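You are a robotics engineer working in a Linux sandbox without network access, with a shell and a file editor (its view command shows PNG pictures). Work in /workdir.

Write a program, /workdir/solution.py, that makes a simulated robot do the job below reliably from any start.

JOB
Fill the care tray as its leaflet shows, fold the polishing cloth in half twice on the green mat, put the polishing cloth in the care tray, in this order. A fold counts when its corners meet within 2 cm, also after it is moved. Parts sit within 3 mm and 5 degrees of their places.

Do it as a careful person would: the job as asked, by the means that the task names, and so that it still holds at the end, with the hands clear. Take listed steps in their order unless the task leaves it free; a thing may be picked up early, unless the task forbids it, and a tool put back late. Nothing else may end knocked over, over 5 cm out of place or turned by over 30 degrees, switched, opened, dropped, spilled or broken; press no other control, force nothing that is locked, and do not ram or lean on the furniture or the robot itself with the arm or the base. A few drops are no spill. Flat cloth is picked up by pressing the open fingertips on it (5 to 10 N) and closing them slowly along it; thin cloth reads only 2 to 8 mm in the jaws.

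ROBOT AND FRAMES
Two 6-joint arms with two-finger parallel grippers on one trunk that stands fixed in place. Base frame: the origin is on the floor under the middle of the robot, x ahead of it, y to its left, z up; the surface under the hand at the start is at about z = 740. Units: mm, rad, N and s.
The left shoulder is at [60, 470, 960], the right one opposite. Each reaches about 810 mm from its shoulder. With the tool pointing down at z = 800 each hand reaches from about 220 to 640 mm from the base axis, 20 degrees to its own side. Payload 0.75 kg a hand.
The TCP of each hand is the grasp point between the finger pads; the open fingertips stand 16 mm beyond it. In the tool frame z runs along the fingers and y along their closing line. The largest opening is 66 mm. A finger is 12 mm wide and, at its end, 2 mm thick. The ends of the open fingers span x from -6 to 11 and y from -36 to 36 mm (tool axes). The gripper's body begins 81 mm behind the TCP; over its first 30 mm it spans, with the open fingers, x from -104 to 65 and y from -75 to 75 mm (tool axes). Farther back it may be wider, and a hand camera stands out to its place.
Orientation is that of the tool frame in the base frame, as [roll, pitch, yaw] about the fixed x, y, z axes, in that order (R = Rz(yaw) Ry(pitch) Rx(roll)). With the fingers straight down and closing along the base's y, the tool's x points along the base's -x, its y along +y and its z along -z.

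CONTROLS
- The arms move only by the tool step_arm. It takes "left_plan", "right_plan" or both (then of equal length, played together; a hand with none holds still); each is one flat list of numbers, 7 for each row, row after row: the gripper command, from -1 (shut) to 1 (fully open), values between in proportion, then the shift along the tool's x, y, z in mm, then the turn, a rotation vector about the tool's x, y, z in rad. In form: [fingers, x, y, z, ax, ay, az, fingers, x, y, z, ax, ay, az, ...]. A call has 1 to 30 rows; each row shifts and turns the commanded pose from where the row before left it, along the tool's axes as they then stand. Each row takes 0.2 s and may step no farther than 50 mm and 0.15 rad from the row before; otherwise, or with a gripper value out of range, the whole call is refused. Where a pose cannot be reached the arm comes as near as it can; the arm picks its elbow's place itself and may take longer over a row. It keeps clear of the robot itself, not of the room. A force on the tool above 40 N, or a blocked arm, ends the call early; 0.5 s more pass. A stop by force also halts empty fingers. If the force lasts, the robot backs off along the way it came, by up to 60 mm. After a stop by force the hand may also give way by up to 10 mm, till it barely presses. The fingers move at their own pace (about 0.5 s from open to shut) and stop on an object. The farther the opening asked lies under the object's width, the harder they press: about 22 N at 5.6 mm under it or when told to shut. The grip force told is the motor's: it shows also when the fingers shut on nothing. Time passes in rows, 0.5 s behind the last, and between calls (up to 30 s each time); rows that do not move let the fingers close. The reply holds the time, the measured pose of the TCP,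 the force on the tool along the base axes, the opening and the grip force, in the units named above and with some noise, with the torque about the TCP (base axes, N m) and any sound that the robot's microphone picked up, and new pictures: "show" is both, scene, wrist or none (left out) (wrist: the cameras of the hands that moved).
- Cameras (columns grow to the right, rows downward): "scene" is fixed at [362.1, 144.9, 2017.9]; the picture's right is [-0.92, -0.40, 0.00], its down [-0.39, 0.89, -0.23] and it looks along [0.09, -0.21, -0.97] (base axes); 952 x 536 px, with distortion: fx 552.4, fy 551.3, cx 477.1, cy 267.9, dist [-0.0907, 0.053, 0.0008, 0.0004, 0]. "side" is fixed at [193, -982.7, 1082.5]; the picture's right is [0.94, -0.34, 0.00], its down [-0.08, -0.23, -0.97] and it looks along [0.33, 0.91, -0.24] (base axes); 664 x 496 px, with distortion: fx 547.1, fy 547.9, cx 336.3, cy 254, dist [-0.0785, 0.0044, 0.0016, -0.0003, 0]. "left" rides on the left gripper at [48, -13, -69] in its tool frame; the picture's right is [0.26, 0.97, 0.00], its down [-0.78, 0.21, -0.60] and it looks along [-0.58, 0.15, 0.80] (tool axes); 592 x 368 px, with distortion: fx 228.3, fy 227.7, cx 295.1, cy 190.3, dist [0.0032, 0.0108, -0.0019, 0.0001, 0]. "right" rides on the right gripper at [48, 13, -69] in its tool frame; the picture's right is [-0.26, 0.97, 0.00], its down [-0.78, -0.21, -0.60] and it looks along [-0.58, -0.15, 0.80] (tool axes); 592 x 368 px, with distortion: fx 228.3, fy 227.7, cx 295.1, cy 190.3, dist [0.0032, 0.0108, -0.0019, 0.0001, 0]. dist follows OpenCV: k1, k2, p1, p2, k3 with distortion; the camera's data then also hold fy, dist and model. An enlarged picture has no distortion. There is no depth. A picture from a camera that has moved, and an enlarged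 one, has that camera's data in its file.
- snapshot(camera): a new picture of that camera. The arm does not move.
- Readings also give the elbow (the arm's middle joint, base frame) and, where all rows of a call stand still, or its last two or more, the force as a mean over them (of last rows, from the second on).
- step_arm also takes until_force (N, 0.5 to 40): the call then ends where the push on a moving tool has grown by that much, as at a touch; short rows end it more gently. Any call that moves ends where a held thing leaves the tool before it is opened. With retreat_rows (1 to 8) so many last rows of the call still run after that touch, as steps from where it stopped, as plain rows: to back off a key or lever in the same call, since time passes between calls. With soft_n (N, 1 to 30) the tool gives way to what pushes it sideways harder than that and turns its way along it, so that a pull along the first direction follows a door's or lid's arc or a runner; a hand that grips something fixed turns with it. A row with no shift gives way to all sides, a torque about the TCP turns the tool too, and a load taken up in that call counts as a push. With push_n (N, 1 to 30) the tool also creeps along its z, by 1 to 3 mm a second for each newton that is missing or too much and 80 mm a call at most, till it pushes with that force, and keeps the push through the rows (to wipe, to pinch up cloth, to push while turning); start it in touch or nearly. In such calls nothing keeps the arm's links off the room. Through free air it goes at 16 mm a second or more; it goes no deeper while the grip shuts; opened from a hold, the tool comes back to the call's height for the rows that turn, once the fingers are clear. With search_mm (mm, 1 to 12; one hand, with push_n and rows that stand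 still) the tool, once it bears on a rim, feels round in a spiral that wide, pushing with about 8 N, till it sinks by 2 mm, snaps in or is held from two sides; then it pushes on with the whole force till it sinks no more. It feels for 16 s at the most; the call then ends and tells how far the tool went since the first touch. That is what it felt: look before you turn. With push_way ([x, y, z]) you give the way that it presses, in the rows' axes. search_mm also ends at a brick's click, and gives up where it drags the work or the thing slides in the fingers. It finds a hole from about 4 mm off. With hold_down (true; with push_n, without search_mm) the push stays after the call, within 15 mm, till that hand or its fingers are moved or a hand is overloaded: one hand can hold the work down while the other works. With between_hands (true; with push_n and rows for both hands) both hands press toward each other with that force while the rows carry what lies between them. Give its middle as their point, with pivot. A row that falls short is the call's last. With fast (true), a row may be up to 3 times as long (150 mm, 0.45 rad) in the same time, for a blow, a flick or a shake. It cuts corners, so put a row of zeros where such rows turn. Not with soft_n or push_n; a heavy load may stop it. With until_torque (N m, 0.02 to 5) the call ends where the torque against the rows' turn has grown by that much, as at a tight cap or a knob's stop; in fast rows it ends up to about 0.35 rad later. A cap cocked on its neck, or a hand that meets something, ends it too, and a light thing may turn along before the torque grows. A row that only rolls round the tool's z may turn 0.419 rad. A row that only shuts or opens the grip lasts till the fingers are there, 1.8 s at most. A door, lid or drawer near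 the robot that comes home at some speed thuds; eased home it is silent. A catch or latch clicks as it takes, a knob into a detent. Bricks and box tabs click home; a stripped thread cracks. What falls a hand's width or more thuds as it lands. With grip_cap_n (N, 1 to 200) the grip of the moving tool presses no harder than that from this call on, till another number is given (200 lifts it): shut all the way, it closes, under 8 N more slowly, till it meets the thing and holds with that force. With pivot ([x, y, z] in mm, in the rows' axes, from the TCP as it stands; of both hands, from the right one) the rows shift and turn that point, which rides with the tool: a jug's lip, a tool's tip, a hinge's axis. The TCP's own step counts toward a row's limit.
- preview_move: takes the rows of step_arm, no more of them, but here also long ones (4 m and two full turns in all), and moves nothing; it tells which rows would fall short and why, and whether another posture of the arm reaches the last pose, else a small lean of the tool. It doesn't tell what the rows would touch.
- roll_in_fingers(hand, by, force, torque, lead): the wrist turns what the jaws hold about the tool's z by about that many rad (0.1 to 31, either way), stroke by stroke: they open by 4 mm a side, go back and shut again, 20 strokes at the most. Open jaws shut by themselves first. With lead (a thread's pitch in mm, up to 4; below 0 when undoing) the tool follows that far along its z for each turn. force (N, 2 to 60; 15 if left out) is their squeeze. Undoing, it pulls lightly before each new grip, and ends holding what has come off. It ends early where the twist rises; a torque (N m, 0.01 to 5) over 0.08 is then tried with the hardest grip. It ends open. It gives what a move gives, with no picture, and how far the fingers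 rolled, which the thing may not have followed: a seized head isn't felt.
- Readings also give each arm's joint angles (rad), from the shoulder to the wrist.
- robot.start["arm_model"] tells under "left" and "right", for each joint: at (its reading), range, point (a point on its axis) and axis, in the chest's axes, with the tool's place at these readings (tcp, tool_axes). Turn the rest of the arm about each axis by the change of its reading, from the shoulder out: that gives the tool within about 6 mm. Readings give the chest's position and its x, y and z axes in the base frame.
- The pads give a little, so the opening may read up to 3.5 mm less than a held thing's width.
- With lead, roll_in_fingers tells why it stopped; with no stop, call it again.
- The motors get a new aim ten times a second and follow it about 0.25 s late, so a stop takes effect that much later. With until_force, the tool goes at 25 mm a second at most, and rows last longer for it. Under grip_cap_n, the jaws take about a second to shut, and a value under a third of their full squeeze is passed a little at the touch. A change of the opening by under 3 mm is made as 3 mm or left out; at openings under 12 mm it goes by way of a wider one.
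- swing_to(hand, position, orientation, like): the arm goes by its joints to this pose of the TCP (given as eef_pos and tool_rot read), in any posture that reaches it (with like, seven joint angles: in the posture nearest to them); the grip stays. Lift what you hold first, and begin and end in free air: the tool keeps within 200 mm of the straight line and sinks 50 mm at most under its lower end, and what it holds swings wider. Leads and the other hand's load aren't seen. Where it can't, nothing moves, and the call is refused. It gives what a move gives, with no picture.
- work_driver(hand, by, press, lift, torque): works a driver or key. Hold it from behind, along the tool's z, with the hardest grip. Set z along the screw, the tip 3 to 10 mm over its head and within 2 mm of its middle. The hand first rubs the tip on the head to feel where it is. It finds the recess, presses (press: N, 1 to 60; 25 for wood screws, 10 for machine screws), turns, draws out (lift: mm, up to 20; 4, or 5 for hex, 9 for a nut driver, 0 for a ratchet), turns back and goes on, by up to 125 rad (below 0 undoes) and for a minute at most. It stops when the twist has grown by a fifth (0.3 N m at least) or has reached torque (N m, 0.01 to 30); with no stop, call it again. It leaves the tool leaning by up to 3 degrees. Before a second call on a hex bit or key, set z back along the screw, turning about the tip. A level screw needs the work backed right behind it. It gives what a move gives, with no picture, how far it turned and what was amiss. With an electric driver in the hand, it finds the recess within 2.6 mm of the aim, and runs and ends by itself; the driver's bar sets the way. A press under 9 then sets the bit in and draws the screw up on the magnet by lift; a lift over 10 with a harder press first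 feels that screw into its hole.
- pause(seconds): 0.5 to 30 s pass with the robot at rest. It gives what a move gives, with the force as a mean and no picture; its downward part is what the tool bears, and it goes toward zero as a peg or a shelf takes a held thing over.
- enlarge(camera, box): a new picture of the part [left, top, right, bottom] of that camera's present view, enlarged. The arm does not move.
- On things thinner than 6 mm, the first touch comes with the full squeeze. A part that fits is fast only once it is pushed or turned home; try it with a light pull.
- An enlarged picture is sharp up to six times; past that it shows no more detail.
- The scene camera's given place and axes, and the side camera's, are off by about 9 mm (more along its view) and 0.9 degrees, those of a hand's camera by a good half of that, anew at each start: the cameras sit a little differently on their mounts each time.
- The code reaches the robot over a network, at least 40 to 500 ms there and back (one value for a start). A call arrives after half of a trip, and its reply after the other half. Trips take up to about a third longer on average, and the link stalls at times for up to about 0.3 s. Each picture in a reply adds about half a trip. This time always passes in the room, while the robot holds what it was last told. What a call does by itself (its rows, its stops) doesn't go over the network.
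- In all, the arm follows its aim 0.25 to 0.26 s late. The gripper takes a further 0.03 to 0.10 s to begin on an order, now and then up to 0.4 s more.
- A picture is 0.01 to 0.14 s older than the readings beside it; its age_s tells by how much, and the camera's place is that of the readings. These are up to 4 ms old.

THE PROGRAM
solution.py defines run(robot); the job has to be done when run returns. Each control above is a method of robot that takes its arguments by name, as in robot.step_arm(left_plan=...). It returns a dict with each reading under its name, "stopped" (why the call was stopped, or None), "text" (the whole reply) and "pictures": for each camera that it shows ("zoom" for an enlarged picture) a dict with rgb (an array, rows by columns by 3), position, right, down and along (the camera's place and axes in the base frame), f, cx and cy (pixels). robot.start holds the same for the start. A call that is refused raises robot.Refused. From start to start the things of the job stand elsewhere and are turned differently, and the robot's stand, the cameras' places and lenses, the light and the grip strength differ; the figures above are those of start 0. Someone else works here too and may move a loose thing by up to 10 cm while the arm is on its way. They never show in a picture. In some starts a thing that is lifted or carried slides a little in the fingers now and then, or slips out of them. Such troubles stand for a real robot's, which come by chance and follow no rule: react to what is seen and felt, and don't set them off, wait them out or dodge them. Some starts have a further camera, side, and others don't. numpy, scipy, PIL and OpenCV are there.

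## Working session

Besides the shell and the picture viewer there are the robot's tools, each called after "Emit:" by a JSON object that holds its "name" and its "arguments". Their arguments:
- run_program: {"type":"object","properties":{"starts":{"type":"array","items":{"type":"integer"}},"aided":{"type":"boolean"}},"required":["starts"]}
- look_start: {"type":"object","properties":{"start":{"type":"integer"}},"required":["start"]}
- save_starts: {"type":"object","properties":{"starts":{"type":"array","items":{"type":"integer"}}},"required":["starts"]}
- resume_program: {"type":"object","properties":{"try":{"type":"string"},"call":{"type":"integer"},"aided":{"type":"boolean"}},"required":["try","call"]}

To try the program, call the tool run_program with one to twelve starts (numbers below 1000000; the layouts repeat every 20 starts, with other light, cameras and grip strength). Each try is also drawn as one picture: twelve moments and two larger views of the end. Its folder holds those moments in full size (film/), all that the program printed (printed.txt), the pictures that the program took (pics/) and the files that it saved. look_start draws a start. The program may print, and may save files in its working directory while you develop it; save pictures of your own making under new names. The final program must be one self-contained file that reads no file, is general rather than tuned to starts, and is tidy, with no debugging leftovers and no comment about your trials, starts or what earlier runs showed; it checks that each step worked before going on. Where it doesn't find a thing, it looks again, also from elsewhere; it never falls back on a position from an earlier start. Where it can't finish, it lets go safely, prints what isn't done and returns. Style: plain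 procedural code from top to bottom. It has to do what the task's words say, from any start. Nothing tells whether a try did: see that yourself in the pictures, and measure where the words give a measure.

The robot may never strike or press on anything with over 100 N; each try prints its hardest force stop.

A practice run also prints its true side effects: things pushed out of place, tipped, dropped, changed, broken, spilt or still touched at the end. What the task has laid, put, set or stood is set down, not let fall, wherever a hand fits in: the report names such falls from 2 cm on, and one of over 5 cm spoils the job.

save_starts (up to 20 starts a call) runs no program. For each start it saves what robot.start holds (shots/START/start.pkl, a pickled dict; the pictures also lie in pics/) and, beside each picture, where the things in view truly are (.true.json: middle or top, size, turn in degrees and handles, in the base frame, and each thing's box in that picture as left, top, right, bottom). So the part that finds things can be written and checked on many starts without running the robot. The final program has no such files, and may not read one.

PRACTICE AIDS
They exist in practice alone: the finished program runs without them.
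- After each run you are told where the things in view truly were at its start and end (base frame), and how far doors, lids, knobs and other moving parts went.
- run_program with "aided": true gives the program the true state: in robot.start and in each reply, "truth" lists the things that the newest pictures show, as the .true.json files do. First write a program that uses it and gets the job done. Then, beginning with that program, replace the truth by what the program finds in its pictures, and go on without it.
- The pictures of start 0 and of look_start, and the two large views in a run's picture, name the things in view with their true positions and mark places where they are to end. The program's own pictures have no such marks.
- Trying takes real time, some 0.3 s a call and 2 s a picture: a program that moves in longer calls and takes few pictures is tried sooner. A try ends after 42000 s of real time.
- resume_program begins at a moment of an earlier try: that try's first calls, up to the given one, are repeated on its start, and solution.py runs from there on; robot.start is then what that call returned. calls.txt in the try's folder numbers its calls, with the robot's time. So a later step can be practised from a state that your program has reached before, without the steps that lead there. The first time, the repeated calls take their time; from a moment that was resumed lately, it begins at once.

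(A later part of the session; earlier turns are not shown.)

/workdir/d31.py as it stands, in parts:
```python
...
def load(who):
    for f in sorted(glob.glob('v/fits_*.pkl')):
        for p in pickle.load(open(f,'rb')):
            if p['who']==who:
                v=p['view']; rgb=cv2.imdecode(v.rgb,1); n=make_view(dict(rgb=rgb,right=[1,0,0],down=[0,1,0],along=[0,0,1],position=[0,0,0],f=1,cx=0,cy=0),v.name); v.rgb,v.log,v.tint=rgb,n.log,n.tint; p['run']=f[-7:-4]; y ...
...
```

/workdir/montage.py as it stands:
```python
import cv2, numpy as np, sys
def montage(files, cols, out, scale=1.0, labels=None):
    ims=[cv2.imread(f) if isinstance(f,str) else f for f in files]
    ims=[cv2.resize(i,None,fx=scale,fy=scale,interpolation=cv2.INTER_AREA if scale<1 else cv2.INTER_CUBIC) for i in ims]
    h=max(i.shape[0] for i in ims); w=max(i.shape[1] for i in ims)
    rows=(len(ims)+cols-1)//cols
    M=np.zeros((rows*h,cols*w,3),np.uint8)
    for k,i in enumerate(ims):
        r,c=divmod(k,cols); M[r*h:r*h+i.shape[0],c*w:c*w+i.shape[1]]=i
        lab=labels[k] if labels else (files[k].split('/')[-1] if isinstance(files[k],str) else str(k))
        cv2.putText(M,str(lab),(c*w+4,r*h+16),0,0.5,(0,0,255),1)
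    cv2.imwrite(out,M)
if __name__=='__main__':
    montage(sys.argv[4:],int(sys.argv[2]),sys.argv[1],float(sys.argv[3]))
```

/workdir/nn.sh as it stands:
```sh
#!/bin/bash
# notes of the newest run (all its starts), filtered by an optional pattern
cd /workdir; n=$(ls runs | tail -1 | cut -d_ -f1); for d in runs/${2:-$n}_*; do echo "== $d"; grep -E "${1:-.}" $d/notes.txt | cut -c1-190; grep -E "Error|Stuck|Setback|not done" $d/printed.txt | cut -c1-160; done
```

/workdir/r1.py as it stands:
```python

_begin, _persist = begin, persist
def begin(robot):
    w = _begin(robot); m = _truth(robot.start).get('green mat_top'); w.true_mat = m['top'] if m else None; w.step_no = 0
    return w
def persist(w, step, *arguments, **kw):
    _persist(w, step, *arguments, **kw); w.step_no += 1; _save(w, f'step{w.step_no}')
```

Emit:
{"name": "resume_program", "arguments": {"try": "082_start179", "call": 318, "aided": true}}

```text
start 179: the program ran to its end; ended at 680 s after 11 calls; force stops 0; side effects: none; picture: runs/084_start179/film.png
truly, at the start (base frame, mm): polish tin middle [300.0, 336.0, 758.0], turned -161.0 degrees; oil bottle middle [398.0, 210.0, 784.0], turned 29.0 degrees; wax brush middle [608.0, 234.0, 781.0], turned -42.0 degrees; beech touch up pen middle [500.0, 220.0, 792.0], turned -90.0 degrees; white touch up pen middle [500.0, 300.0, 792.0], turned -90.0 degrees; beech filler stick middle [388.0, 344.0, 770.0], turned -55.0 degrees; white filler stick middle [283.0, 258.0, 770.0], turned 85.0 degrees; polishing cloth middle [479.0, -24.0, 744.0], its own corners [[330.0, 107.0, 743.0], [341.0, -171.0, 743.0], [627.0, -146.0, 743.0], [619.0, 110.0, 743.0]], 95% lying open; green mat top [470.0, -15.0, 742.0], turned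 -90.0 degrees; care tray top [526.0, -320.0, 744.0], turned -90.0 degrees; care tray middle [470.0, -320.0, 755.0], turned -90.0 degrees
truly, at the end (base frame, mm): polish tin middle [347.0, -255.0, 764.0], turned 180.0 degrees; oil bottle middle [395.0, -301.0, 790.0], turned -20.0 degrees; wax brush middle [332.0, -318.0, 787.0], turned -113.0 degrees; beech touch up pen middle [399.0, -355.0, 794.0], turned -136.0 degrees; white touch up pen middle [399.0, -401.0, 794.0], turned -152.0 degrees; beech filler stick middle [345.0, -357.0, 776.0], turned -89.0 degrees; white filler stick middle [344.0, -401.0, 776.0], turned 89.0 degrees; polishing cloth middle [522.0, -324.0, 751.0], its own corners [[596.0, -381.0, 752.0], [592.0, -372.0, 745.0], [595.0, -372.0, 747.0], [596.0, -390.0, 748.0]], 25% lying open; green mat top [470.0, -15.0, 742.0], turned -90.0 degrees; care tray top [526.0, -320.0, 744.0], turned -90.0 degrees; riser side middle [365.0, -630.0, 780.0], turned 90.0 degrees; riser divider middle [435.0, -630.0, 780.0], turned 90.0 degrees; riser side middle [505.0, -630.0, 780.0], turned 90.0 degrees; care tray middle [470.0, -320.0, 755.0], turned -90.0 degrees; small drawer box middle [570.0, 580.0, 762.0], turned -90.0 degrees
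cpu 0.5
```

```bash
cd /workdir; ls runs | tail -3; for r in 083 084; do ./nn.sh 'variant|held|BAY' $r; done; python3 - <<'EOF'
import pickle,cv2
from montage import montage
ims=[]
for s in ('083_start170','084_start179'):
    L=pickle.load(open(f'runs/{s}/log.pkl','rb'))
    for n,kw,r in L:
        if n=='enlarge' and kw['camera']=='right':
            im=cv2.imdecode(list(r['pictures'].values())[0]['png'],1); ims.append(cv2.resize(im,None,fx=.7,fy=.7,interpolation=cv2.INTER_AREA))
montage(ims,3,'v/a.png')
EOF
```

```text
082_start179
083_start170
084_start179
== runs/083_start170
variant 0
  held worst 40 from FR: NR [-11, 0, -13] NL [-4, 25, 17] FL [2, 11, 21] top 780.0
BAY worst 19 from FR: NR [-5, 0, -1] NL [-9, 15, 8] FL [-4, 1, 8] top 769.0
== runs/084_start179
variant 1
  held worst 46 from FR: NR [-10, -2, -25] NL [1, 3, 17] FL [3, -8, 19] top 802.0
BAY worst 19 from FR: NR [-3, 0, -2] NL [1, -9, 5] FL [1, -18, 1] top 765.0
```

View /workdir/v/a.png

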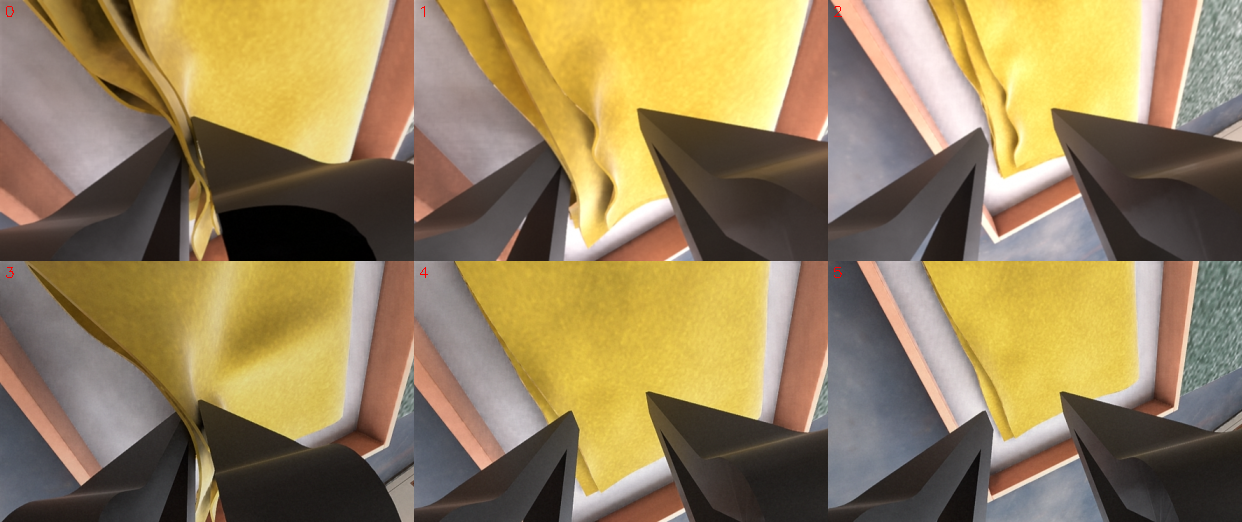

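```bash
cd /workdir
wc -l s[0-8]_*.py r1.py devhook.py && cat s0_head.py s1_arm.py
```

```text
   147 s0_head.py
   219 s1_arm.py
   291 s2_eye.py
   145 s3_survey.py
   202 s4_parts_eye.py
   473 s5_parts.py
   358 s6_cloth.py
    42 s7_run.py
     7 r1.py
   111 devhook.py
  1995 total
"""Fill the care tray, fold the polishing cloth twice and lay it in the tray.

Lengths are in mm. A pose is a 4 x 4 matrix in the base frame. A hand's pose is that of its
tip frame: the tool's axes, with the origin midway between the two fingertips.
"""
import re
from types import SimpleNamespace

import cv2
import numpy as np
from scipy import ndimage
from scipy.spatial import cKDTree
from scipy.spatial.transform import Rotation

HANDS = ("left", "right")
SIDE = {"left": 1, "right": -1}
UP = np.array([0.0, 0.0, 1.0])
ANY_TURN = np.radians(np.arange(0, 360, 15))

# The robot.
TIP = np.array([3.8, 0.0, 16.0])            # the tip frame's origin, from the TCP
OPEN = 66.0
TRUNK_FRONT = 190.0                         # a wrist has to stay ahead of this
HAND_BODY = [((-30, 30), (-75, 75), (-97, -108)), ((38, 66), (-32, 32), (-76, -100)), ((-110, -30), (-40, 40), (-112, -123))]
MOVING_JOINTS = [0, 1, 3, 4, 5, 6]
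FRICTION = np.radians([0.14, 0.05, 0.42, 0.18, 0.22, 0.18])     # how far a joint trails its aim,
LOAD_FRICTION = np.radians([0.0, 0.48, 0.0, 0.0, 0.0, 0.0])     # how much more for a lever of 300 mm,
DROOP = np.radians([0.0, 0.62, 0.53, 0.4, 0.4, 0.0])            # and its sag for that lever

# The bench. Heights count from the bench top, places in the tray from the tray's middle.
BENCH_Z = 740.0
MAT_HALF, MAT_TOP, CLOTH_TOP = (175.0, 180.0), 2.0, 3.6
TRAY_HALF, TRAY_TOP, TRAY_FLOOR, TRAY_WALL = (165.0, 106.0), 30.0, 4.0, 6.0
INSERT_TOP, INSERT_END, HOLE_DEPTH = 22.0, -48.0, 16.0
BAY_MIDDLE = (56.0, 0.0)
CLEARANCE = 0.7
CLOTH_SIZE = 288.0
PINCH_INSET = 14.0                          # how far inside its side edges the flat cloth is pinched
PINCH_OPENINGS = (38.5, 41.0, 46.0)
LAYER = 0.7                                 # the thickness of a layer of cloth under a fingertip
SCOOP_DEPTH, SCOOP_OPENING = 38.0, 52.0     # how far inside its edge the cloth is pinned for a scoop, and the opening for that
NEAREST_CREASE = 322.0                      # the first crease lies at least that far ahead of the robot
FIRST_FOLD = [(10, 155, 0, 0), (0, 125, 10, 0), (-60, 75, 26, 0), (-110, 30, 32, 0), (-145, 12, 32, 0), (-145, 12, 32, 4), (-150, 130, 0, -10)]

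# The parts, in the leaflet's order. Round ones are stacks of (colour, from height, to height,
# lower radius, upper radius); the sticks are boxes. "hole" is the place shown on the leaflet,
# "width" what goes into that hole, and "grips" the heights at which the fingertips may hold.
PARTS = {
    "polish tin": dict(hole=(-121, 66), width=50, height=36, grips=(31,), stack=[
        ("green", 0, 26, 25, 25), ("grey", 26, 35, 25.5, 25.5), ("white", 35, 35.1, 25.5, 25.5)]),
    "wax brush": dict(hole=(-136, 4), width=24, height=82, grips=(34, 50), stack=[
        ("wood", 0, 30, 10.8, 12), ("wood", 30, 44, 12, 11), ("grey", 44, 56, 11, 11),
        ("black", 56, 76, 10, 13.3), ("black", 76, 82, 13.3, 10.5)]),
    "oil bottle": dict(hole=(-73, 20), width=32, height=88.4, grips=(42, 54), stack=[
        ("amber", 0, 3, 14.5, 16), ("amber", 3, 60, 16, 16), ("amber", 60, 72, 16, 9.5),
        ("white", 72, 87.4, 9.7, 9.7), ("white", 87.4, 88.4, 9.7, 8.7)]),
    "beech pen": dict(hole=(-69, -35), width=16, height=96, grips=(48, 74), stack=[
        ("labelled", 0, 62, 8, 8), ("beech", 62, 94.5, 8.5, 8.5), ("beech", 94.5, 96, 8.5, 7.6)]),
    "white pen": dict(hole=(-69, -80), width=16, height=96, grips=(48, 74), stack=[
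        ("labelled", 0, 62, 8, 8), ("white", 62, 94.5, 8.5, 8.5), ("white", 94.5, 96, 8.5, 7.6)]),
    "beech stick": dict(hole=(-124, -36), box=(8, 12), width=24, height=60, grips=(40, 51), colour="beech"),
    "white stick": dict(hole=(-124, -80), box=(8, 12), width=24, height=60, grips=(40, 51), colour="white"),
}
STAND = dict(box=(20, 60), height=22, colour="wood")

# Colours as (brightness, red over green, blue over green) in logs, against the mat, and their spread.
COLOURS = {
    "white": ((0.38, 0.24, 0.07), (0.2, 0.05, 0.06)), "beech": ((0.16, 0.56, -0.19), (0.26, 0.085, 0.08)),
    "amber": ((-0.25, 0.64, -0.25), (0.2, 0.11, 0.18)), "wood": ((0.1, 0.4, -0.17), (0.26, 0.045, 0.06)),
    "black": ((-0.36, 0.32, 0.05), (0.25, 0.05, 0.06)), "green": ((-0.28, -0.11, -0.05), (0.18, 0.1, 0.07)),
}

# Where the unknowns lie in the vector that the pictures refine.
MAT, TRAY, SCENE = slice(0, 4), slice(4, 7), slice(7, 13)
ARM = {"left": slice(13, 37), "right": slice(37, 61)}
UNKNOWNS = 61
SLACK_SPREAD = np.r_[[0.5] * 3, np.radians([0.12] * 3)]


class Stuck(Exception):
    """The job cannot go on."""


class Setback(Exception):
    """A step did not work: lift the hands, look again and repeat it."""


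# ---------------------------------------------------------------- geometry

def turn(vector):
    return cv2.Rodrigues(np.asarray(vector, float))[0]


def turn_of(matrix):
    return Rotation.from_matrix(matrix).as_rotvec()


def frame(place, axes=None):
    pose = np.eye(4)
    pose[:3, 3] = place
    if axes is not None:
        pose[:3, :3] = axes
    return pose


def carry(pose, points):
    return np.asarray(points, float) @ pose[:3, :3].T + pose[:3, 3]


def shifted(pose, shift):
    return frame(pose[:3, 3] + shift, pose[:3, :3])


def nudged(pose, twist):
    return frame(pose[:3, 3] + twist[:3], turn(twist[3:]) @ pose[:3, :3])


def difference(pose, start):
    return np.r_[pose[:3, 3] - start[:3, 3], turn_of(pose[:3, :3] @ start[:3, :3].T)]


def heading(angle):
    return np.array([np.cos(angle), np.sin(angle), 0.0])


def bearing(vector):
    return np.arctan2(vector[1], vector[0])


def wrap(angle, period=2 * np.pi):
    return (angle + period / 2) % period - period / 2


def unit(vectors):
    return vectors / (np.linalg.norm(vectors, axis=-1, keepdims=True) + 1e-12)


def squared_up(matrix):
    u, _, v = np.linalg.svd(matrix)
    return u @ v


def hand_axes(yaw, lean=0.0, side_lean=0.0):
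    """Fingers down, the camera looking toward yaw; a lean swings the fingertips that way."""
    return turn(UP * yaw) @ turn([side_lean, 0, 0]) @ turn([0, -lean, 0]) @ np.diag([-1.0, 1.0, -1.0])


# ---------------------------------------------------------------- the arms

def make_arm(start, hand):
    model = start["arm_model"][hand]
    chest = frame(start["chest position"], squared_up(np.array(start["chest axes"]).T))
    tool = chest @ frame(model["tcp"], squared_up(np.array(model["tool_axes"]).T))
    points = carry(chest, model["point"])[MOVING_JOINTS]
    return SimpleNamespace(
        at=np.array(model["at"])[MOVING_JOINTS], limits=np.array(model["range"])[MOVING_JOINTS],
        points=points, axes=unit(np.array(model["axis"])[MOVING_JOINTS] @ chest[:3, :3].T),
        tip=tool @ frame(TIP), shoulder=points[1], lead=np.zeros(6), gap=OPEN, lens=None, last_look=None,
        holds=None, held=None, load=0.0, trail=[], barred=[])


def chain(arm, joints):
    """The tip's pose at these joint angles, with each joint's point and axis."""
    pose, points, axes = np.eye(4), [], []
    for point, axis, angle in zip(arm.points, arm.axes, joints - arm.at):
        points.append(carry(pose, point))
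        axes.append(pose[:3, :3] @ axis)
        rotation = turn(axis * angle)
        pose = pose @ frame(point - rotation @ point, rotation)
    return pose @ arm.tip, np.array(points), np.array(axes)


def joint_twists(pose, points, axes):
    return np.vstack([np.cross(axes, pose[:3, 3] - points).T, axes.T])


def levers(pose, points, axes):
    """The lever of the weight about each joint, in units of 300 mm."""
    weights = np.array([points[4]] * 3 + [pose[:3, 3]] * 3)
    return (np.cross(weights - points, -UP) * axes).sum(1) / 300


def solve_joints(arm, goal, joints, true_pose=None):
    scale = np.array([1, 1, 1, 200, 200, 200.0])
    for _ in range(25):
        pose, points, axes = chain(arm, joints)
        error = difference(goal, true_pose(joints) if true_pose else pose) * scale
        if np.abs(error).max() < 0.01:
            break
        twists = joint_twists(pose, points, axes) * scale[:, None]
        step = np.linalg.solve(twists.T @ twists + 25 * np.eye(6), twists.T @ error)
        joints = joints + step * min(1, 0.4 / np.abs(step).max())
    return joints


def read_pose(w, hand):
    axes = Rotation.from_euler("xyz", w.reading[hand + "_tool_rot"]).as_matrix()
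    return frame(w.reading[hand + "_eef_pos"], axes) @ frame(TIP)


def read_joints(w, hand):
    return solve_joints(w.arms[hand], read_pose(w, hand), np.array(w.reading[hand + "_joint angles"])[MOVING_JOINTS])


def true_pose(w, hand, joints=None):
    """Where the tip really is at these readings, by the errors that the pictures have shown."""
    arm, errors = w.arms[hand], w.state[ARM[hand]]
    joints = read_joints(w, hand) if joints is None else joints
    bend = np.r_[0, errors[6:8], 0, errors[8], 0] * levers(*chain(arm, joints))
    pose = shifted(chain(arm, joints + errors[:6] + bend)[0], errors[9:12])
    return nudged(pose @ nudged(np.eye(4), errors[12:18]), errors[18:24])


def error_twists(w, hand, joints):
    """How the tip's true pose changes with each of that arm's errors."""
    pose, points, axes = chain(w.arms[hand], joints)
    twists = joint_twists(pose, points, axes)
    bends = (twists * levers(pose, points, axes))[:, [1, 2, 4]]
    return np.hstack([twists, bends, np.eye(6)[:, :3], np.kron(np.eye(2), pose[:3, :3]), np.eye(6)])


def reach_to_spare(w, hand, pose, twisted=False):
    """How far the arm is from being stretched out at this pose; -1 if its wrist could not take it.

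    The forearm may roll by more than a right angle only if `twisted` allows it."""
    arm = w.arms[hand]
    if any(np.linalg.norm(difference(pose, barred) * [1, 1, 0, 250, 250, 250]) < 60 for barred in arm.barred):
        return -1
    upper, fore, tool = np.linalg.norm(np.diff(np.vstack([arm.points[[1, 2, 4]], arm.tip[:3, 3]]), axis=0), axis=1)
    to_wrist = pose[:3, 3] - tool * pose[:3, 2] - arm.shoulder
    span, out = np.linalg.norm(to_wrist), heading(bearing(to_wrist))
    if not 190 < span < upper + fore or to_wrist @ out < 150 or to_wrist[0] + arm.shoulder[0] < TRUNK_FRONT:
        return -1
    slope = np.arcsin(to_wrist[2] / span) - np.arccos((span ** 2 + fore ** 2 - upper ** 2) / (2 * span * fore))
    forearm = out * np.cos(slope) + UP * np.sin(slope)
    hinge, bend = unit(np.cross(forearm, pose[:3, 2])), np.arccos(forearm @ pose[:3, 2])
    least_bend, least_hinge = (0.2, -0.9) if twisted else (0.3, 0)
    fits = least_bend < bend < 1.9 and hinge @ np.cross(UP, out) > least_hinge and hinge @ pose[:3, 1] > -0.88
    return upper + fore - span if fits else -1


def within_reach(w, hand, pose):
    return reach_to_spare(w, hand, pose) > 12


def call(w, control, **arguments):
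    reply = getattr(w.robot, control)(**arguments)
    if "left_eef_pos" in reply:
        w.reading = reply
    return reply


def aim_of(arm, joints, lead):
    """The TCP pose to ask for so that the soft joints come to rest at these angles."""
    return chain(arm, joints + lead - DROOP * levers(*chain(arm, joints)))[0] @ frame(-TIP)


def friction(arm, joints):
    return FRICTION + LOAD_FRICTION * np.abs(levers(*chain(arm, joints)))


def joints_for(w, hand, pose, near):
    return solve_joints(w.arms[hand], pose, near, lambda angles: true_pose(w, hand, angles))


def plan_rows(w, hand, poses, gaps, presses):
    """Rows that lead the tip through these true poses; for each, the joints' aim and their run one way.

    In free air each joint is aimed ahead by its friction. A pressing hand would only skid from that."""
    arm, joints, rows, states = w.arms[hand], read_joints(w, hand), [], []
    lead, run = arm.lead, np.zeros(6)
    aim = aim_of(arm, joints, lead)
    for pose, gap in zip(poses, gaps):
        following = joints_for(w, hand, pose, joints)
        change, band = following - joints, friction(arm, following)
        lead = lead if presses else np.clip(lead + 3 * change, -band, band)
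        run = np.where(run * change < 0, change, run + change)
        step = np.linalg.inv(aim) @ aim_of(arm, following, lead)
        shift, rotation = step[:3, 3], turn_of(step[:3, :3])
        share = min(1, 49 / (np.linalg.norm(shift) + 1e-9), 0.148 / (np.linalg.norm(rotation) + 1e-9))
        rows += [float(value) for value in (2 * gap / OPEN - 1, *(shift * share), *(rotation * share))]
        aim, joints = aim @ frame(shift * share, turn(rotation * share)), following
        states.append((joints + lead, run, float(gap)))
    return rows, states


def note_lead(w, hand, aimed, run):
    """A joint that has been running trails its aim by its friction; one that stuck, by what is read."""
    joints = read_joints(w, hand)
    band = friction(w.arms[hand], joints)
    stuck = np.clip(aimed - joints, -1.5 * band, 1.5 * band)
    w.arms[hand].lead = np.where(np.abs(run) > 0.7 * band + np.radians(0.3), np.sign(run) * band, stuck)


def check_grip(w, hand):
    arm = w.arms[hand]
    if w.reading[hand + "_finger_gap"] < 0.4 * arm.load:
        name, arm.holds, arm.load = arm.holds, None, 0.0
        if name:
            w.parts[name] = frame([*(true_pose(w, hand) @ arm.held)[:2, 3], bench_z(w)])
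        raise Setback(f"the {name or 'cloth'} slipped out of the {hand} hand")


def play(w, tracks, gaps=None, **options):
    """Move through the poses of each hand's track, one a row. Returns whether a touch ended the move.

    A call that presses begins with a few still rows, in which the push builds up."""
    count, done, presses = len(next(iter(tracks.values()))), 0, "push_n" in options
    gaps = {hand: np.broadcast_to((gaps or {}).get(hand, w.arms[hand].gap), count) for hand in tracks}
    while done < count:
        size = count - done if count - done <= 30 else min(30, (count - done + 1) // 2)
        rows = ([done] * 4 * presses + list(range(done, done + size)))[:30]
        plans = {hand: plan_rows(w, hand, [tracks[hand][k] for k in rows], gaps[hand][rows], presses) for hand in tracks}
        reply = call(w, "step_arm", show="none", **{hand + "_plan": plans[hand][0] for hand in plans}, **options)
        stopped, short = reply["stopped"], re.search(r"out of reach.*?row (\d+)", reply["text"])
        row = re.search(r"row (\d+)", stopped or "") or short
        if short: note('   !! short', len(w.robot.log), reply['text'][short.start():][:140])
        last = int(np.clip(int(row[1]) if row else len(rows), 1, len(rows))) - 1
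        for hand, (_, states) in plans.items():
            aimed, run, w.arms[hand].gap = states[last]
            w.arms[hand].trail += tracks[hand][done:rows[last] + 1]
            note_lead(w, hand, aimed, run)
        for hand in tracks:
            check_grip(w, hand)
        if stopped and "left the tool" not in stopped and not presses:
            if "until_force" in options:
                return True
            raise Setback(stopped)
        done = rows[last] + 1
        for hand in tracks if short and done == count else ():
            if np.linalg.norm((true_pose(w, hand) - tracks[hand][-1])[:3, 3]) > 15:
                w.arms[hand].barred.append(tracks[hand][-1])
                raise Setback(f"a pose was out of the {hand} hand's reach")
    return False


def glide(w, paths, stride=30.0, gaps=None, **options):
    """Go along straight pieces through each hand's list of poses, easing in and out."""
    paths = {hand: [true_pose(w, hand)] + list(poses) for hand, poses in paths.items()}
    steps = {hand: [difference(b, a) for a, b in zip(poses, poses[1:])] for hand, poses in paths.items()}
    lengths = np.max([[max(np.linalg.norm(step[:3]) / stride, np.linalg.norm(step[3:]) / 0.1, 1e-6) for step in own]
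                      for own in steps.values()], axis=0)
    marks = np.r_[0, np.cumsum(lengths)]
    pace = np.ones(int(np.ceil(marks[-1])) + (2 if marks[-1] > 1.5 else 0))
    pace[[0, -1]] = 0.4
    along = np.cumsum(pace) / pace.sum() * marks[-1]
    pieces = np.clip(np.searchsorted(marks, along) - 1, 0, len(lengths) - 1)
    tracks = {hand: [nudged(paths[hand][k], steps[hand][k] * (s - marks[k]) / lengths[k]) for k, s in zip(pieces, along)]
              for hand in paths}
    return play(w, tracks, gaps, **options)


def set_gap(w, gaps, **options):
    """Take each hand's fingers through its list of openings, one a row, while the arms stand still."""
    plans = {hand + "_plan": [float(value) for gap in series for value in (2 * gap / OPEN - 1, 0, 0, 0, 0, 0, 0)]
             for hand, series in gaps.items()}
    if call(w, "step_arm", show="none", **plans, **options)["stopped"]:
        call(w, "step_arm", show="none", **{name: plan[-7:] * 3 for name, plan in plans.items()})
    for hand, series in gaps.items():
        w.arms[hand].gap, w.arms[hand].load = float(series[-1]), 0.0


def park_pose(w, hand):
    return frame(w.arms[hand].shoulder + [200, 110 * SIDE[hand], 30], hand_axes(0.0))
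```

```bash
cd /workdir && cat s6_cloth.py
```

```text
# ---------------------------------------------------------------- seeing the cloth

def cloth_points(w, view, middle, half, step):
    """The points of a level grid that the cloth covers in this picture."""
    grid = ground_grid(middle, half, step, bench_z(w) + CLOTH_TOP)
    patch = ndimage.binary_opening(is_yellow(colours_at(view, grid)), np.ones((3, 3)))
    return grid[ndimage.binary_fill_holes(largest_patch(ndimage.binary_closing(patch, iterations=round(5 / step))))]


def cloth_outline(w, middle, half):
    """The corners of the cloth within this part of the bench (near left, near right, far right, far left), and its points."""
    points = cloth_points(w, look(w, "scene", ground_grid(middle, half, 20, middle[2]).reshape(-1, 3)), middle, half, 0.7)
    if len(points) < 3000:
        raise Setback("the cloth was not found")
    yaw = wrap(np.radians(cv2.minAreaRect(points[:, :2].astype(np.float32))[2]), np.pi / 2)
    corners = np.array([points[(points @ heading(yaw + np.radians(angle))).argmax()] for angle in (135, -135, -45, 45)])
    note('   cloth', carry(np.linalg.inv(mat_pose(w)), corners)[:, :2].round().astype(int).tolist(), 'area', round(len(points) * 0.49 / 100))
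    return corners, points


def see_cloth(w):
    """Find the whole cloth, with both hands out of the way."""
    for hand in HANDS:
        park(w, hand)
    points = cloth_points(w, look(w, "scene"), mat_pose(w)[:3, 3], (350, 600), 3)
    if len(points) < 300:
        raise Setback("the cloth was not found")
    return cloth_outline(w, (points.min(0) + points.max(0)) / 2, np.ptp(points, axis=0)[:2] / 2 + 25)


def cloth_shape(w, corners, points):
    """How far the work on the cloth has come, going by its outline."""
    share = len(points) * 0.7 ** 2 / CLOTH_SIZE ** 2
    width, depth = (np.linalg.norm(corners[[0, 2]] - corners[others], axis=1).mean() / CLOTH_SIZE for others in ([1, 3], [3, 1]))
    in_tray = carry(np.linalg.inv(tray_pose(w)), points)
    if share > 0.8:
        return "flat"
    if 0.4 < share < 0.6 and width > 0.88 and depth < 0.62:
        return "folded once"
    if 0.18 < share < 0.34 and max(width, depth) < 0.65:
        inside = (np.abs(in_tray[:, :2]) < np.add(TRAY_HALF, 3)).all(1) & (in_tray[:, 0] > INSERT_END - 10)
        return "in the tray" if inside.mean() > 0.97 else "folded twice"
    return "rumpled"


def check_unmoved(w, points):
    """Make sure that no cloth shows outside the place where it was seen."""
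    grid = ground_grid((points.min(0) + points.max(0)) / 2, np.ptp(points, axis=0)[:2] / 2 + 50, 2, points[0, 2])
    yellow = grid[ndimage.binary_opening(is_yellow(colours_at(look(w, "scene", grid[::10, ::10].reshape(-1, 3)), grid)), np.ones((3, 3)))]
    outside = (cKDTree(points[::7]).query(yellow)[0] > 7).sum() * 2 ** 2
    note('   outside', outside)
    if outside > 600:
        raise Setback("the cloth has been moved")


def on_outline(points, spot, inward):
    """This spot, moved along `inward` onto the mat at the cloth's outermost edge."""
    near = points[np.abs((points - spot) @ np.cross(UP, inward)) < 10]
    return spot + inward * ((near - spot) @ inward).min() + UP * (MAT_TOP - CLOTH_TOP)


# ---------------------------------------------------------------- gripping the cloth

def can_follow(w, hand, poses, gap):
    """Whether the arm can pass through these poses with the hand's body clear of everything."""
    points = hand_points(gap)
    body = points[points[:, 2] < -20]
    way = [nudged(a, difference(b, a) * share) for a, b in zip(poses, poses[1:]) for share in np.linspace(0, 1, 2 + int(np.linalg.norm(difference(b, a)[:3]) / 15))]
    return (within_reach(w, hand, poses[0]) and all(reach_to_spare(w, hand, pose, True) > 12 for pose in way)
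            and all(room_around(w, carry(pose, body)) > 7 for pose in way[::2]))


def pressing(w, hand, force):
    """The options for pressing down, and a little toward the shoulder, or the soft arm would skid outward."""
    pose = true_pose(w, hand)
    way = unit(-UP - 0.45 * heading(bearing(pose[:3, 3] - w.arms[hand].shoulder))) @ pose[:3, :3]
    return dict(push_n=force, push_way=[float(value) for value in way])


def hover(w, hand, pose, opening):
    w.arms[hand].gap, above = opening, shifted(pose, UP * 18)
    if np.linalg.norm(difference(above, true_pose(w, hand))[:3]) > 8:
        travel(w, hand, above)


def land(w, hand, pose):
    """Bring the hovering fingertips down on this pose till they touch, and again if they are off it."""
    aim = pose
    for attempt in range(4):
        if attempt:
            glide(w, {hand: [shifted(true_pose(w, hand), UP * 35), shifted(aim, UP * 18)]}, 8)
        glide(w, {hand: [shifted(aim, UP * 7)]}, 4)
        glide(w, {hand: [shifted(aim, -UP * 5)]}, 3, until_force=4)
        miss = (true_pose(w, hand) - pose)[:3, 3] * [1, 1, 0]
        note('   land', hand, (miss @ pose[:3, :2]).round(1))
        if (np.abs(miss @ pose[:3, :2]) < (3.5, 2.2)).all():
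            return
        aim = shifted(aim, -0.6 * miss)


def shut_on_cloth(w, hand, thickest):
    """Ease the push, so that the fingers can slide, and shut them. Returns whether they hold cloth as they should."""
    arm = w.arms[hand]
    set_gap(w, {hand: [arm.gap] * 3 + [0, 0]}, **pressing(w, hand, 1.0))
    if w.reading[hand + "_finger_force"] < 15:
        note('   weak', w.reading[hand + "_finger_gap"], w.reading[hand + "_finger_force"])
        set_gap(w, {hand: [w.reading[hand + "_finger_gap"] + 4.5, 0, 0]})
    note('   shut', w.reading[hand + "_finger_gap"], round(w.reading[hand + '_finger_force']))
    if not 1.2 < w.reading[hand + "_finger_gap"] < thickest:
        set_gap(w, {hand: [30, 30]})
        return False
    arm.load, arm.trail = w.reading[hand + "_finger_gap"], [true_pose(w, hand)]
    return True


def pinch(w, hand, pose):
    """Press the open fingertips on flat cloth and close them slowly along it."""
    for opening in PINCH_OPENINGS:
        hover(w, hand, pose, opening)
        land(w, hand, pose)
        gaps = closing(opening, 14)
        play(w, {hand: [true_pose(w, hand)] * len(gaps)}, {hand: gaps}, **pressing(w, hand, 9.0))
        if shut_on_cloth(w, hand, 5.5):
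            return
    raise Setback(f"the {hand} hand did not get the cloth")


def fingertips(w, hand, inward):
    """The outer and the inner fingertip."""
    tips = carry(true_pose(w, hand), [(0, side * w.reading[hand + "_finger_gap"] / 2, 0) for side in (1, -1)])
    return tips[np.argsort(tips @ inward)]


def rocked(pin, inward, axes, gap, climb):
    """The pose with the inner fingertip at `pin`, and by `climb` higher than the outer one."""
    tilt = turn(np.cross(inward, UP) * np.arcsin(climb / gap))
    return frame(pin - tilt @ inward * gap / 2, tilt @ axes)


def closing(first, last):
    """Openings from the first to the last, in steps that the gripper does not leave out."""
    return np.linspace(first, last, 1 + int((first - last) / 3.3))


def rock(w, hand, inward, floor, steps, force):
    """While pressing, close toward the inner fingertip, with the outer one at the height `floor`.

    A step gives the opening, how much higher the inner tip is, and how far it is aimed inward.
    Returns the height at which the outer tip ends."""
    outer, inner = fingertips(w, hand, inward)
    level = turn(np.cross(UP, inward) * np.arcsin(unit(inner - outer)[2])) @ true_pose(w, hand)[:3, :3]
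    track = [rocked(np.r_[inner[:2], floor + climb] + inward * ahead, inward, level, gap, climb) for gap, climb, ahead in steps]
    play(w, {hand: track}, {hand: [step[0] for step in steps]}, **pressing(w, hand, force))
    return fingertips(w, hand, inward)[0, 2]


def scoop_pose(edge, inward, axes, layers, opening):
    """The pose in which a scoop at this point of the lowest layer's edge begins, with the inner fingertip down."""
    return rocked(edge + inward * (SCOOP_DEPTH + 3.5) + UP * LAYER * layers, inward, axes, opening, LAYER * layers - 2.5)


def scoop(w, hand, points, edge, inward, axes, layers, opening):
    """Take all layers at their edge, and lift it a little.

    The inner fingertip feels how thick they are. The outer one slides along the mat up to them.
    Then the inner one pins them, so that they rise into a ridge, and comes off before the fingers shut on that."""
    hover(w, hand, scoop_pose(edge, inward, axes, layers, opening), opening)
    check_unmoved(w, points)
    land(w, hand, scoop_pose(edge, inward, axes, layers, opening))
    where = lambda tag: note('  ', tag, ((fingertips(w, hand, inward) - edge) @ inward).round(1), (fingertips(w, hand, inward)[:, 2] - bench_z(w) - MAT_TOP).round(1), w.reading[hand + '_force'][2]) or _close(w, hand)
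    set_gap(w, {hand: [opening] * 5}, **pressing(w, hand, 3.5))
    where('felt')
    top, thick, clear = fingertips(w, hand, inward)[1, 2], LAYER * layers, 6.0
    floor = rock(w, hand, inward, top - thick, [(gap, clear, 0) for gap in [*closing(opening, SCOOP_DEPTH), SCOOP_DEPTH]], 3.5)
    thick, slack = np.clip(top - floor, 0.6 * thick, 1.6 * thick), 0.3 * layers - 0.8
    where(f'jog {top - floor:.1f}')
    lack = np.clip(SCOOP_DEPTH - (fingertips(w, hand, inward)[1] - edge) @ inward, -5, 4)
    lack *= abs(lack) > 1.5
    gaps = [SCOOP_DEPTH + 2 * lack] * 2 + list(closing(SCOOP_DEPTH + 2 * lack, 14.6)) + [14.6]
    steps = [(gap, thick + np.interp(gap, (14.6, 18, 25), (2.5, 0.9 + slack, slack)), lack + np.clip(1.5 * k - 3, 0, 3)) for k, gap in enumerate(gaps)]
    rock(w, hand, inward, floor, [(gaps[0], clear, lack)] + steps, 9.0)
    where('swept')
    if not shut_on_cloth(w, hand, 14):
        raise Setback(f"the {hand} hand did not get the cloth")
    _close(w, hand)
    glide(w, {hand: [shifted(true_pose(w, hand), UP * 15 + inward * 4)]}, 8)
    note('   lifted', w.reading[hand + '_finger_gap'], round(w.reading[hand + '_finger_force']))


def release(w, paths, opening):
    """Open the fingers only a little, so that the layers stay, and take them away through these poses."""
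    set_gap(w, {hand: np.linspace(opening / 2.7, opening, 4) for hand in paths})
    glide(w, paths, 12)


def put_cloth_back(w):
    """Each hand that still holds the cloth goes back the way that it came, and lets go."""
    holders = [hand for hand in HANDS if w.arms[hand].load and not w.arms[hand].holds]
    if holders:
        count = min(len(w.arms[hand].trail) for hand in holders)
        try:
            glide(w, {hand: w.arms[hand].trail[:0:-1][:count - 1] + [shifted(w.arms[hand].trail[0], UP * 5)] for hand in holders}, 12)
        finally:
            release(w, {hand: [true_pose(w, hand) @ frame(UP * -40)] for hand in holders}, 26)


# ---------------------------------------------------------------- folding

def first_way(w, hand, grip, half, offset):
    """The price of the least leaning poses by which a hand takes its end of the middle line to the front, and these."""
    side = SIDE[hand]
    for price, first, last in sorted((abs(first - 20) + abs(last - 20) + abs(first - last), first, last)
                                     for first in range(16, 45, 4) for last in range(4, 29, 4)):
        poses = [mat_pose(w) @ frame(offset + (x, side * (half - ease), z), turn([0, -np.radians(tilt), 0]) @ hand_axes(
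            -side * np.pi / 2, np.radians(np.interp(x, (-60, 10), (last, first))))) for x, z, tilt, ease in FIRST_FOLD]
        poses = [grip @ frame(0, turn([0, -np.radians(first), 0]))] + poses[:-1] + [poses[-2] @ frame(UP * -35), poses[-1]]
        if can_follow(w, hand, poses, 30):
            return price, poses
    return np.inf, None


def plan_first_fold(w, corners):
    """Each hand's poses for the first fold, placed so that the later steps are within reach too."""
    middles = {"left": corners[[0, 3]].mean(0), "right": corners[[1, 2]].mean(0)}
    across, leftward = unit(middles["left"] - middles["right"]), mat_pose(w)[:3, 1]
    size = np.linalg.norm(corners[[0, 1]] - corners[[3, 2]], axis=1).mean()
    grips = {hand: frame(middles[hand] - side * PINCH_INSET * across, hand_axes(bearing(-side * across))) for hand, side in SIDE.items()}
    best = (np.inf, None)
    for shift in (10, 20, 0, -10, -20):
        offset = np.array([max(-10, NEAREST_CREASE - w.state[0] - FIRST_FOLD[-2][0]), shift, 0])
        middle = carry(mat_pose(w), offset + (FIRST_FOLD[-2][0] + 56, 0, MAT_TOP))
        later = second_way(w, middle + leftward * 144, -leftward, 288)[0] + 2 * np.degrees(stowing_way(w, middle - leftward * 144, leftward, 0, SCOOP_OPENING)[0])
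        if later < best[0]:
            ways = {hand: first_way(w, hand, grips[hand], size / 2 - PINCH_INSET + 5, offset) for hand in HANDS}
            price = later + sum(price for price, _ in ways.values()) + abs(shift - 14) / 2
            note('   plan', offset, round(later, 1), [price for price, _ in ways.values()])
            best = min(best, (price, {hand: poses for hand, (_, poses) in ways.items()}), key=lambda plan: plan[0])
    if best[1] is None:
        raise Stuck("the cloth is out of reach")
    return best[1]


def fold_first(w, corners, points):
    """Pinch both ends of the middle line, lift till the halves hang together, and lay them down toward the robot."""
    ways = plan_first_fold(w, corners)
    for hand in HANDS:
        hover(w, hand, ways[hand][0], PINCH_OPENINGS[0])
    check_unmoved(w, points)
    for hand in HANDS:
        pinch(w, hand, ways[hand][0])
    glide(w, {hand: [shifted(true_pose(w, hand), UP * 90), ways[hand][1]] for hand in HANDS}, 15)
    note('   hang', np.linalg.norm((true_pose(w, 'left') - true_pose(w, 'right'))[:3, 3]).round(1), [w.reading[h + k] for h in HANDS for k in ('_finger_gap', '_finger_force')])
    _hang(w)
    glide(w, {hand: ways[hand][1:6] for hand in HANDS}, 12)
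    glide(w, {hand: ways[hand][6:7] for hand in HANDS})
    release(w, {hand: [true_pose(w, hand) @ frame(UP * -35), ways[hand][-1]] for hand in HANDS}, 22)


def folding_poses(w, goal, inward, lean, tilt):
    """Poses that carry the gripped edge over to the point `goal` of the other one. The last two unroll the hem."""
    steps = [(243, 40, 0.15), (203, 78, 0.35), (153, 105, 0.55), (98, 72, 0.8), (45, 18, 1), (24, 38, 1), (9, 53, 1)]
    return [frame(goal - back * inward + UP * z, hand_axes(bearing(inward) + np.pi / 2, *np.radians([lean, -tilt * share])))
            for back, z, share in steps]


def second_way(w, edge, inward, length):
    """The best way to fold this edge of the strip over: its price, hand, lean, tilt, and how far the strip is first pulled back."""
    ways = [(1.5 * lean + abs(tilt + 12) + pull / 10, hand, lean, tilt, pull) for lean in (0, 6, 12, 18, 24, 30)
            for hand, tilts, pulls in (("left", range(0, 37, 6), (0, 30, 60, 90)), ("right", (-12, 0, 12), (0,))) for tilt in tilts for pull in pulls]
    for price, hand, lean, tilt, pull in sorted(ways):
        first = scoop_pose(edge, inward, hand_axes(bearing(inward) + np.pi / 2, np.radians(lean)), 2, SCOOP_OPENING)
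        last = rocked(edge + inward * 40, inward, hand_axes(bearing(inward) + np.pi / 2, np.radians(lean)), 14.6, 4.5)
        goal = edge + (length - pull) * inward
        swept = carry(frame(edge - inward * pull + UP * 10, first[:3, :3]), [(x, 0, 0) for x in range(-80, 81, 20)])
        if (within_reach(w, "right", frame(goal, hand_axes(0.0))) or not pull) and (not pull or room_around(w, swept) > 10) and can_follow(
                w, hand, [first, last] + folding_poses(w, goal, inward, lean, tilt), 50):
            return price, hand, lean, tilt, pull
    return np.inf, None, 0, 0, 0


def fold_second(w, corners, points):
    """Scoop up the middle of the left edge, both layers, and carry it over to the right one."""
    inward = unit(corners[2] - corners[3])
    edge, goal = on_outline(points, corners[[0, 3]].mean(0), inward), on_outline(points, corners[[1, 2]].mean(0), -inward)
    _, hand, lean, tilt, pull = second_way(w, edge, inward, (goal - edge) @ inward)
    if hand is None:
        raise Stuck("the folded cloth is out of reach")
    note('fold 2:', hand, 'lean', lean, 'tilt', tilt, 'pull', pull, 'length', round((goal - edge) @ inward))
    scoop(w, hand, points, edge, inward, hand_axes(bearing(inward) + np.pi / 2, np.radians(lean)), 2, SCOOP_OPENING)
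    aside = (true_pose(w, hand)[:3, 3] - edge) @ np.cross(UP, inward)
    if pull:
        glide(w, {hand: [shifted(true_pose(w, hand), -inward * pull - UP * 3)]}, 10)
        corners, points = cloth_outline(w, goal - inward * (pull + 40), (100, 90))
        inward = unit((corners[[1, 2]].mean(0) + aside * np.cross(UP, inward) - true_pose(w, hand)[:3, 3]) * [1, 1, 0])
        before, goal = goal, on_outline(points, corners[[1, 2]].mean(0), -inward)
        note('   pulled', (goal - before).round(), 'yaw', np.degrees(bearing(inward)).round(1), 'taut', ((goal - true_pose(w, hand)[:3, 3]) @ inward).round(1)); _judge(w, 'FOLD1')
    w.lower_edge = goal, -inward
    poses = folding_poses(w, goal + aside * np.cross(UP, inward), inward, lean, tilt)
    glide(w, {hand: poses[:-2]}, 12)
    note('   laid', (true_pose(w, hand) - poses[-3])[:3, 3].round(), w.reading[hand + '_finger_gap'])
    set_gap(w, {hand: np.linspace(12, 32, 4)})
    glide(w, {hand: poses[-2:]}, 12)


def stowing_way(w, edge, inward, aside, opening):
    """The least lean with which the right hand can take the folded cloth to the bay, and its poses."""
    yaw = bearing(inward) - np.pi / 2
    lifts = [(45, 45, 12), (65, 100, 15), (60, 160, 15)]
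    steps = [(55, 160, 15), (58, 112, 17), (26, 76, 20), (-12, 50, 22), (-42, 32, 22), (-40, 11, 22)]
    for lean in np.radians([0, 6, 12, 18, 24, 30, 38]):
        poses = [scoop_pose(edge, inward, hand_axes(yaw, lean), 4, opening)] + [
            frame(edge + along * inward + UP * z, hand_axes(yaw, lean, np.radians(tilt))) for along, z, tilt in lifts] + [
            tray_pose(w) @ frame((BAY_MIDDLE[0] + aside, y, TRAY_FLOOR + z), hand_axes(0, lean, np.radians(tilt))) for y, z, tilt in steps]
        if can_follow(w, "right", poses[:4], opening) and can_follow(w, "right", poses[3:], 32):
            return lean, poses
    return np.inf, None


def stow_cloth(w, corners, points):
    """Scoop up all four layers at their open side, let them hang over the bay and lay them down in it."""
    hand, (edge, inward) = "right", w.lower_edge
    overhang = (edge - on_outline(points, edge, inward)) @ inward if np.linalg.norm(edge + 75 * inward - corners.mean(0)) < 25 else np.inf
    if not -4 < overhang < 30:
        inward = unit(corners[[0, 3]].mean(0) - corners[[1, 2]].mean(0))
        edge, overhang = on_outline(points, corners[[1, 2]].mean(0), inward), 0.0
    opening, aside = min(OPEN, SCOOP_OPENING + max(0, overhang - 3)), (edge - corners.mean(0)) @ np.cross(inward, UP)
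    see_tray(w)
    lean, poses = stowing_way(w, edge, inward, aside, opening)
    if poses is None:
        raise Stuck("the folded cloth is out of reach")
    note('carry: lean', np.degrees(lean).round(), 'overhang', round(overhang, 1))
    planned = tray_pose(w)
    scoop(w, hand, points, edge, inward, hand_axes(bearing(inward) - np.pi / 2, lean), 4, opening)
    glide(w, {hand: poses[1:4]}, 15)
    track_tray(w)
    note('   tray', difference(tray_pose(w), planned)[[0, 1, 5]] * [1, 1, 57])
    poses = [tray_pose(w) @ np.linalg.inv(planned) @ pose for pose in poses]
    glide(w, {hand: poses[4:5]}, 15)
    note('   over', w.reading[hand + '_finger_gap'])
    glide(w, {hand: poses[5:]}, 10)
    release(w, {hand: [true_pose(w, hand) @ frame(UP * -60)]}, 32)


def change_cloth(w, work, before, after):
    """Do this work on the cloth, if it has the shape for it, and see what has come of it."""
    corners, points = see_cloth(w)
    if cloth_shape(w, corners, points) == before:
        try:
            work(w, corners, points)
        finally:
            put_cloth_back(w)
        corners, points = see_cloth(w)
    shape = cloth_shape(w, corners, points)
    _judge(w, {'folded once': 'FOLD1', 'folded twice': 'FOLD2', 'in the tray': 'BAY'}[after])
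    if shape == before:
        raise Setback(f"the cloth is still {before}")
    if shape != after:
        raise Stuck(f"the cloth is {shape} instead of {after}")
```

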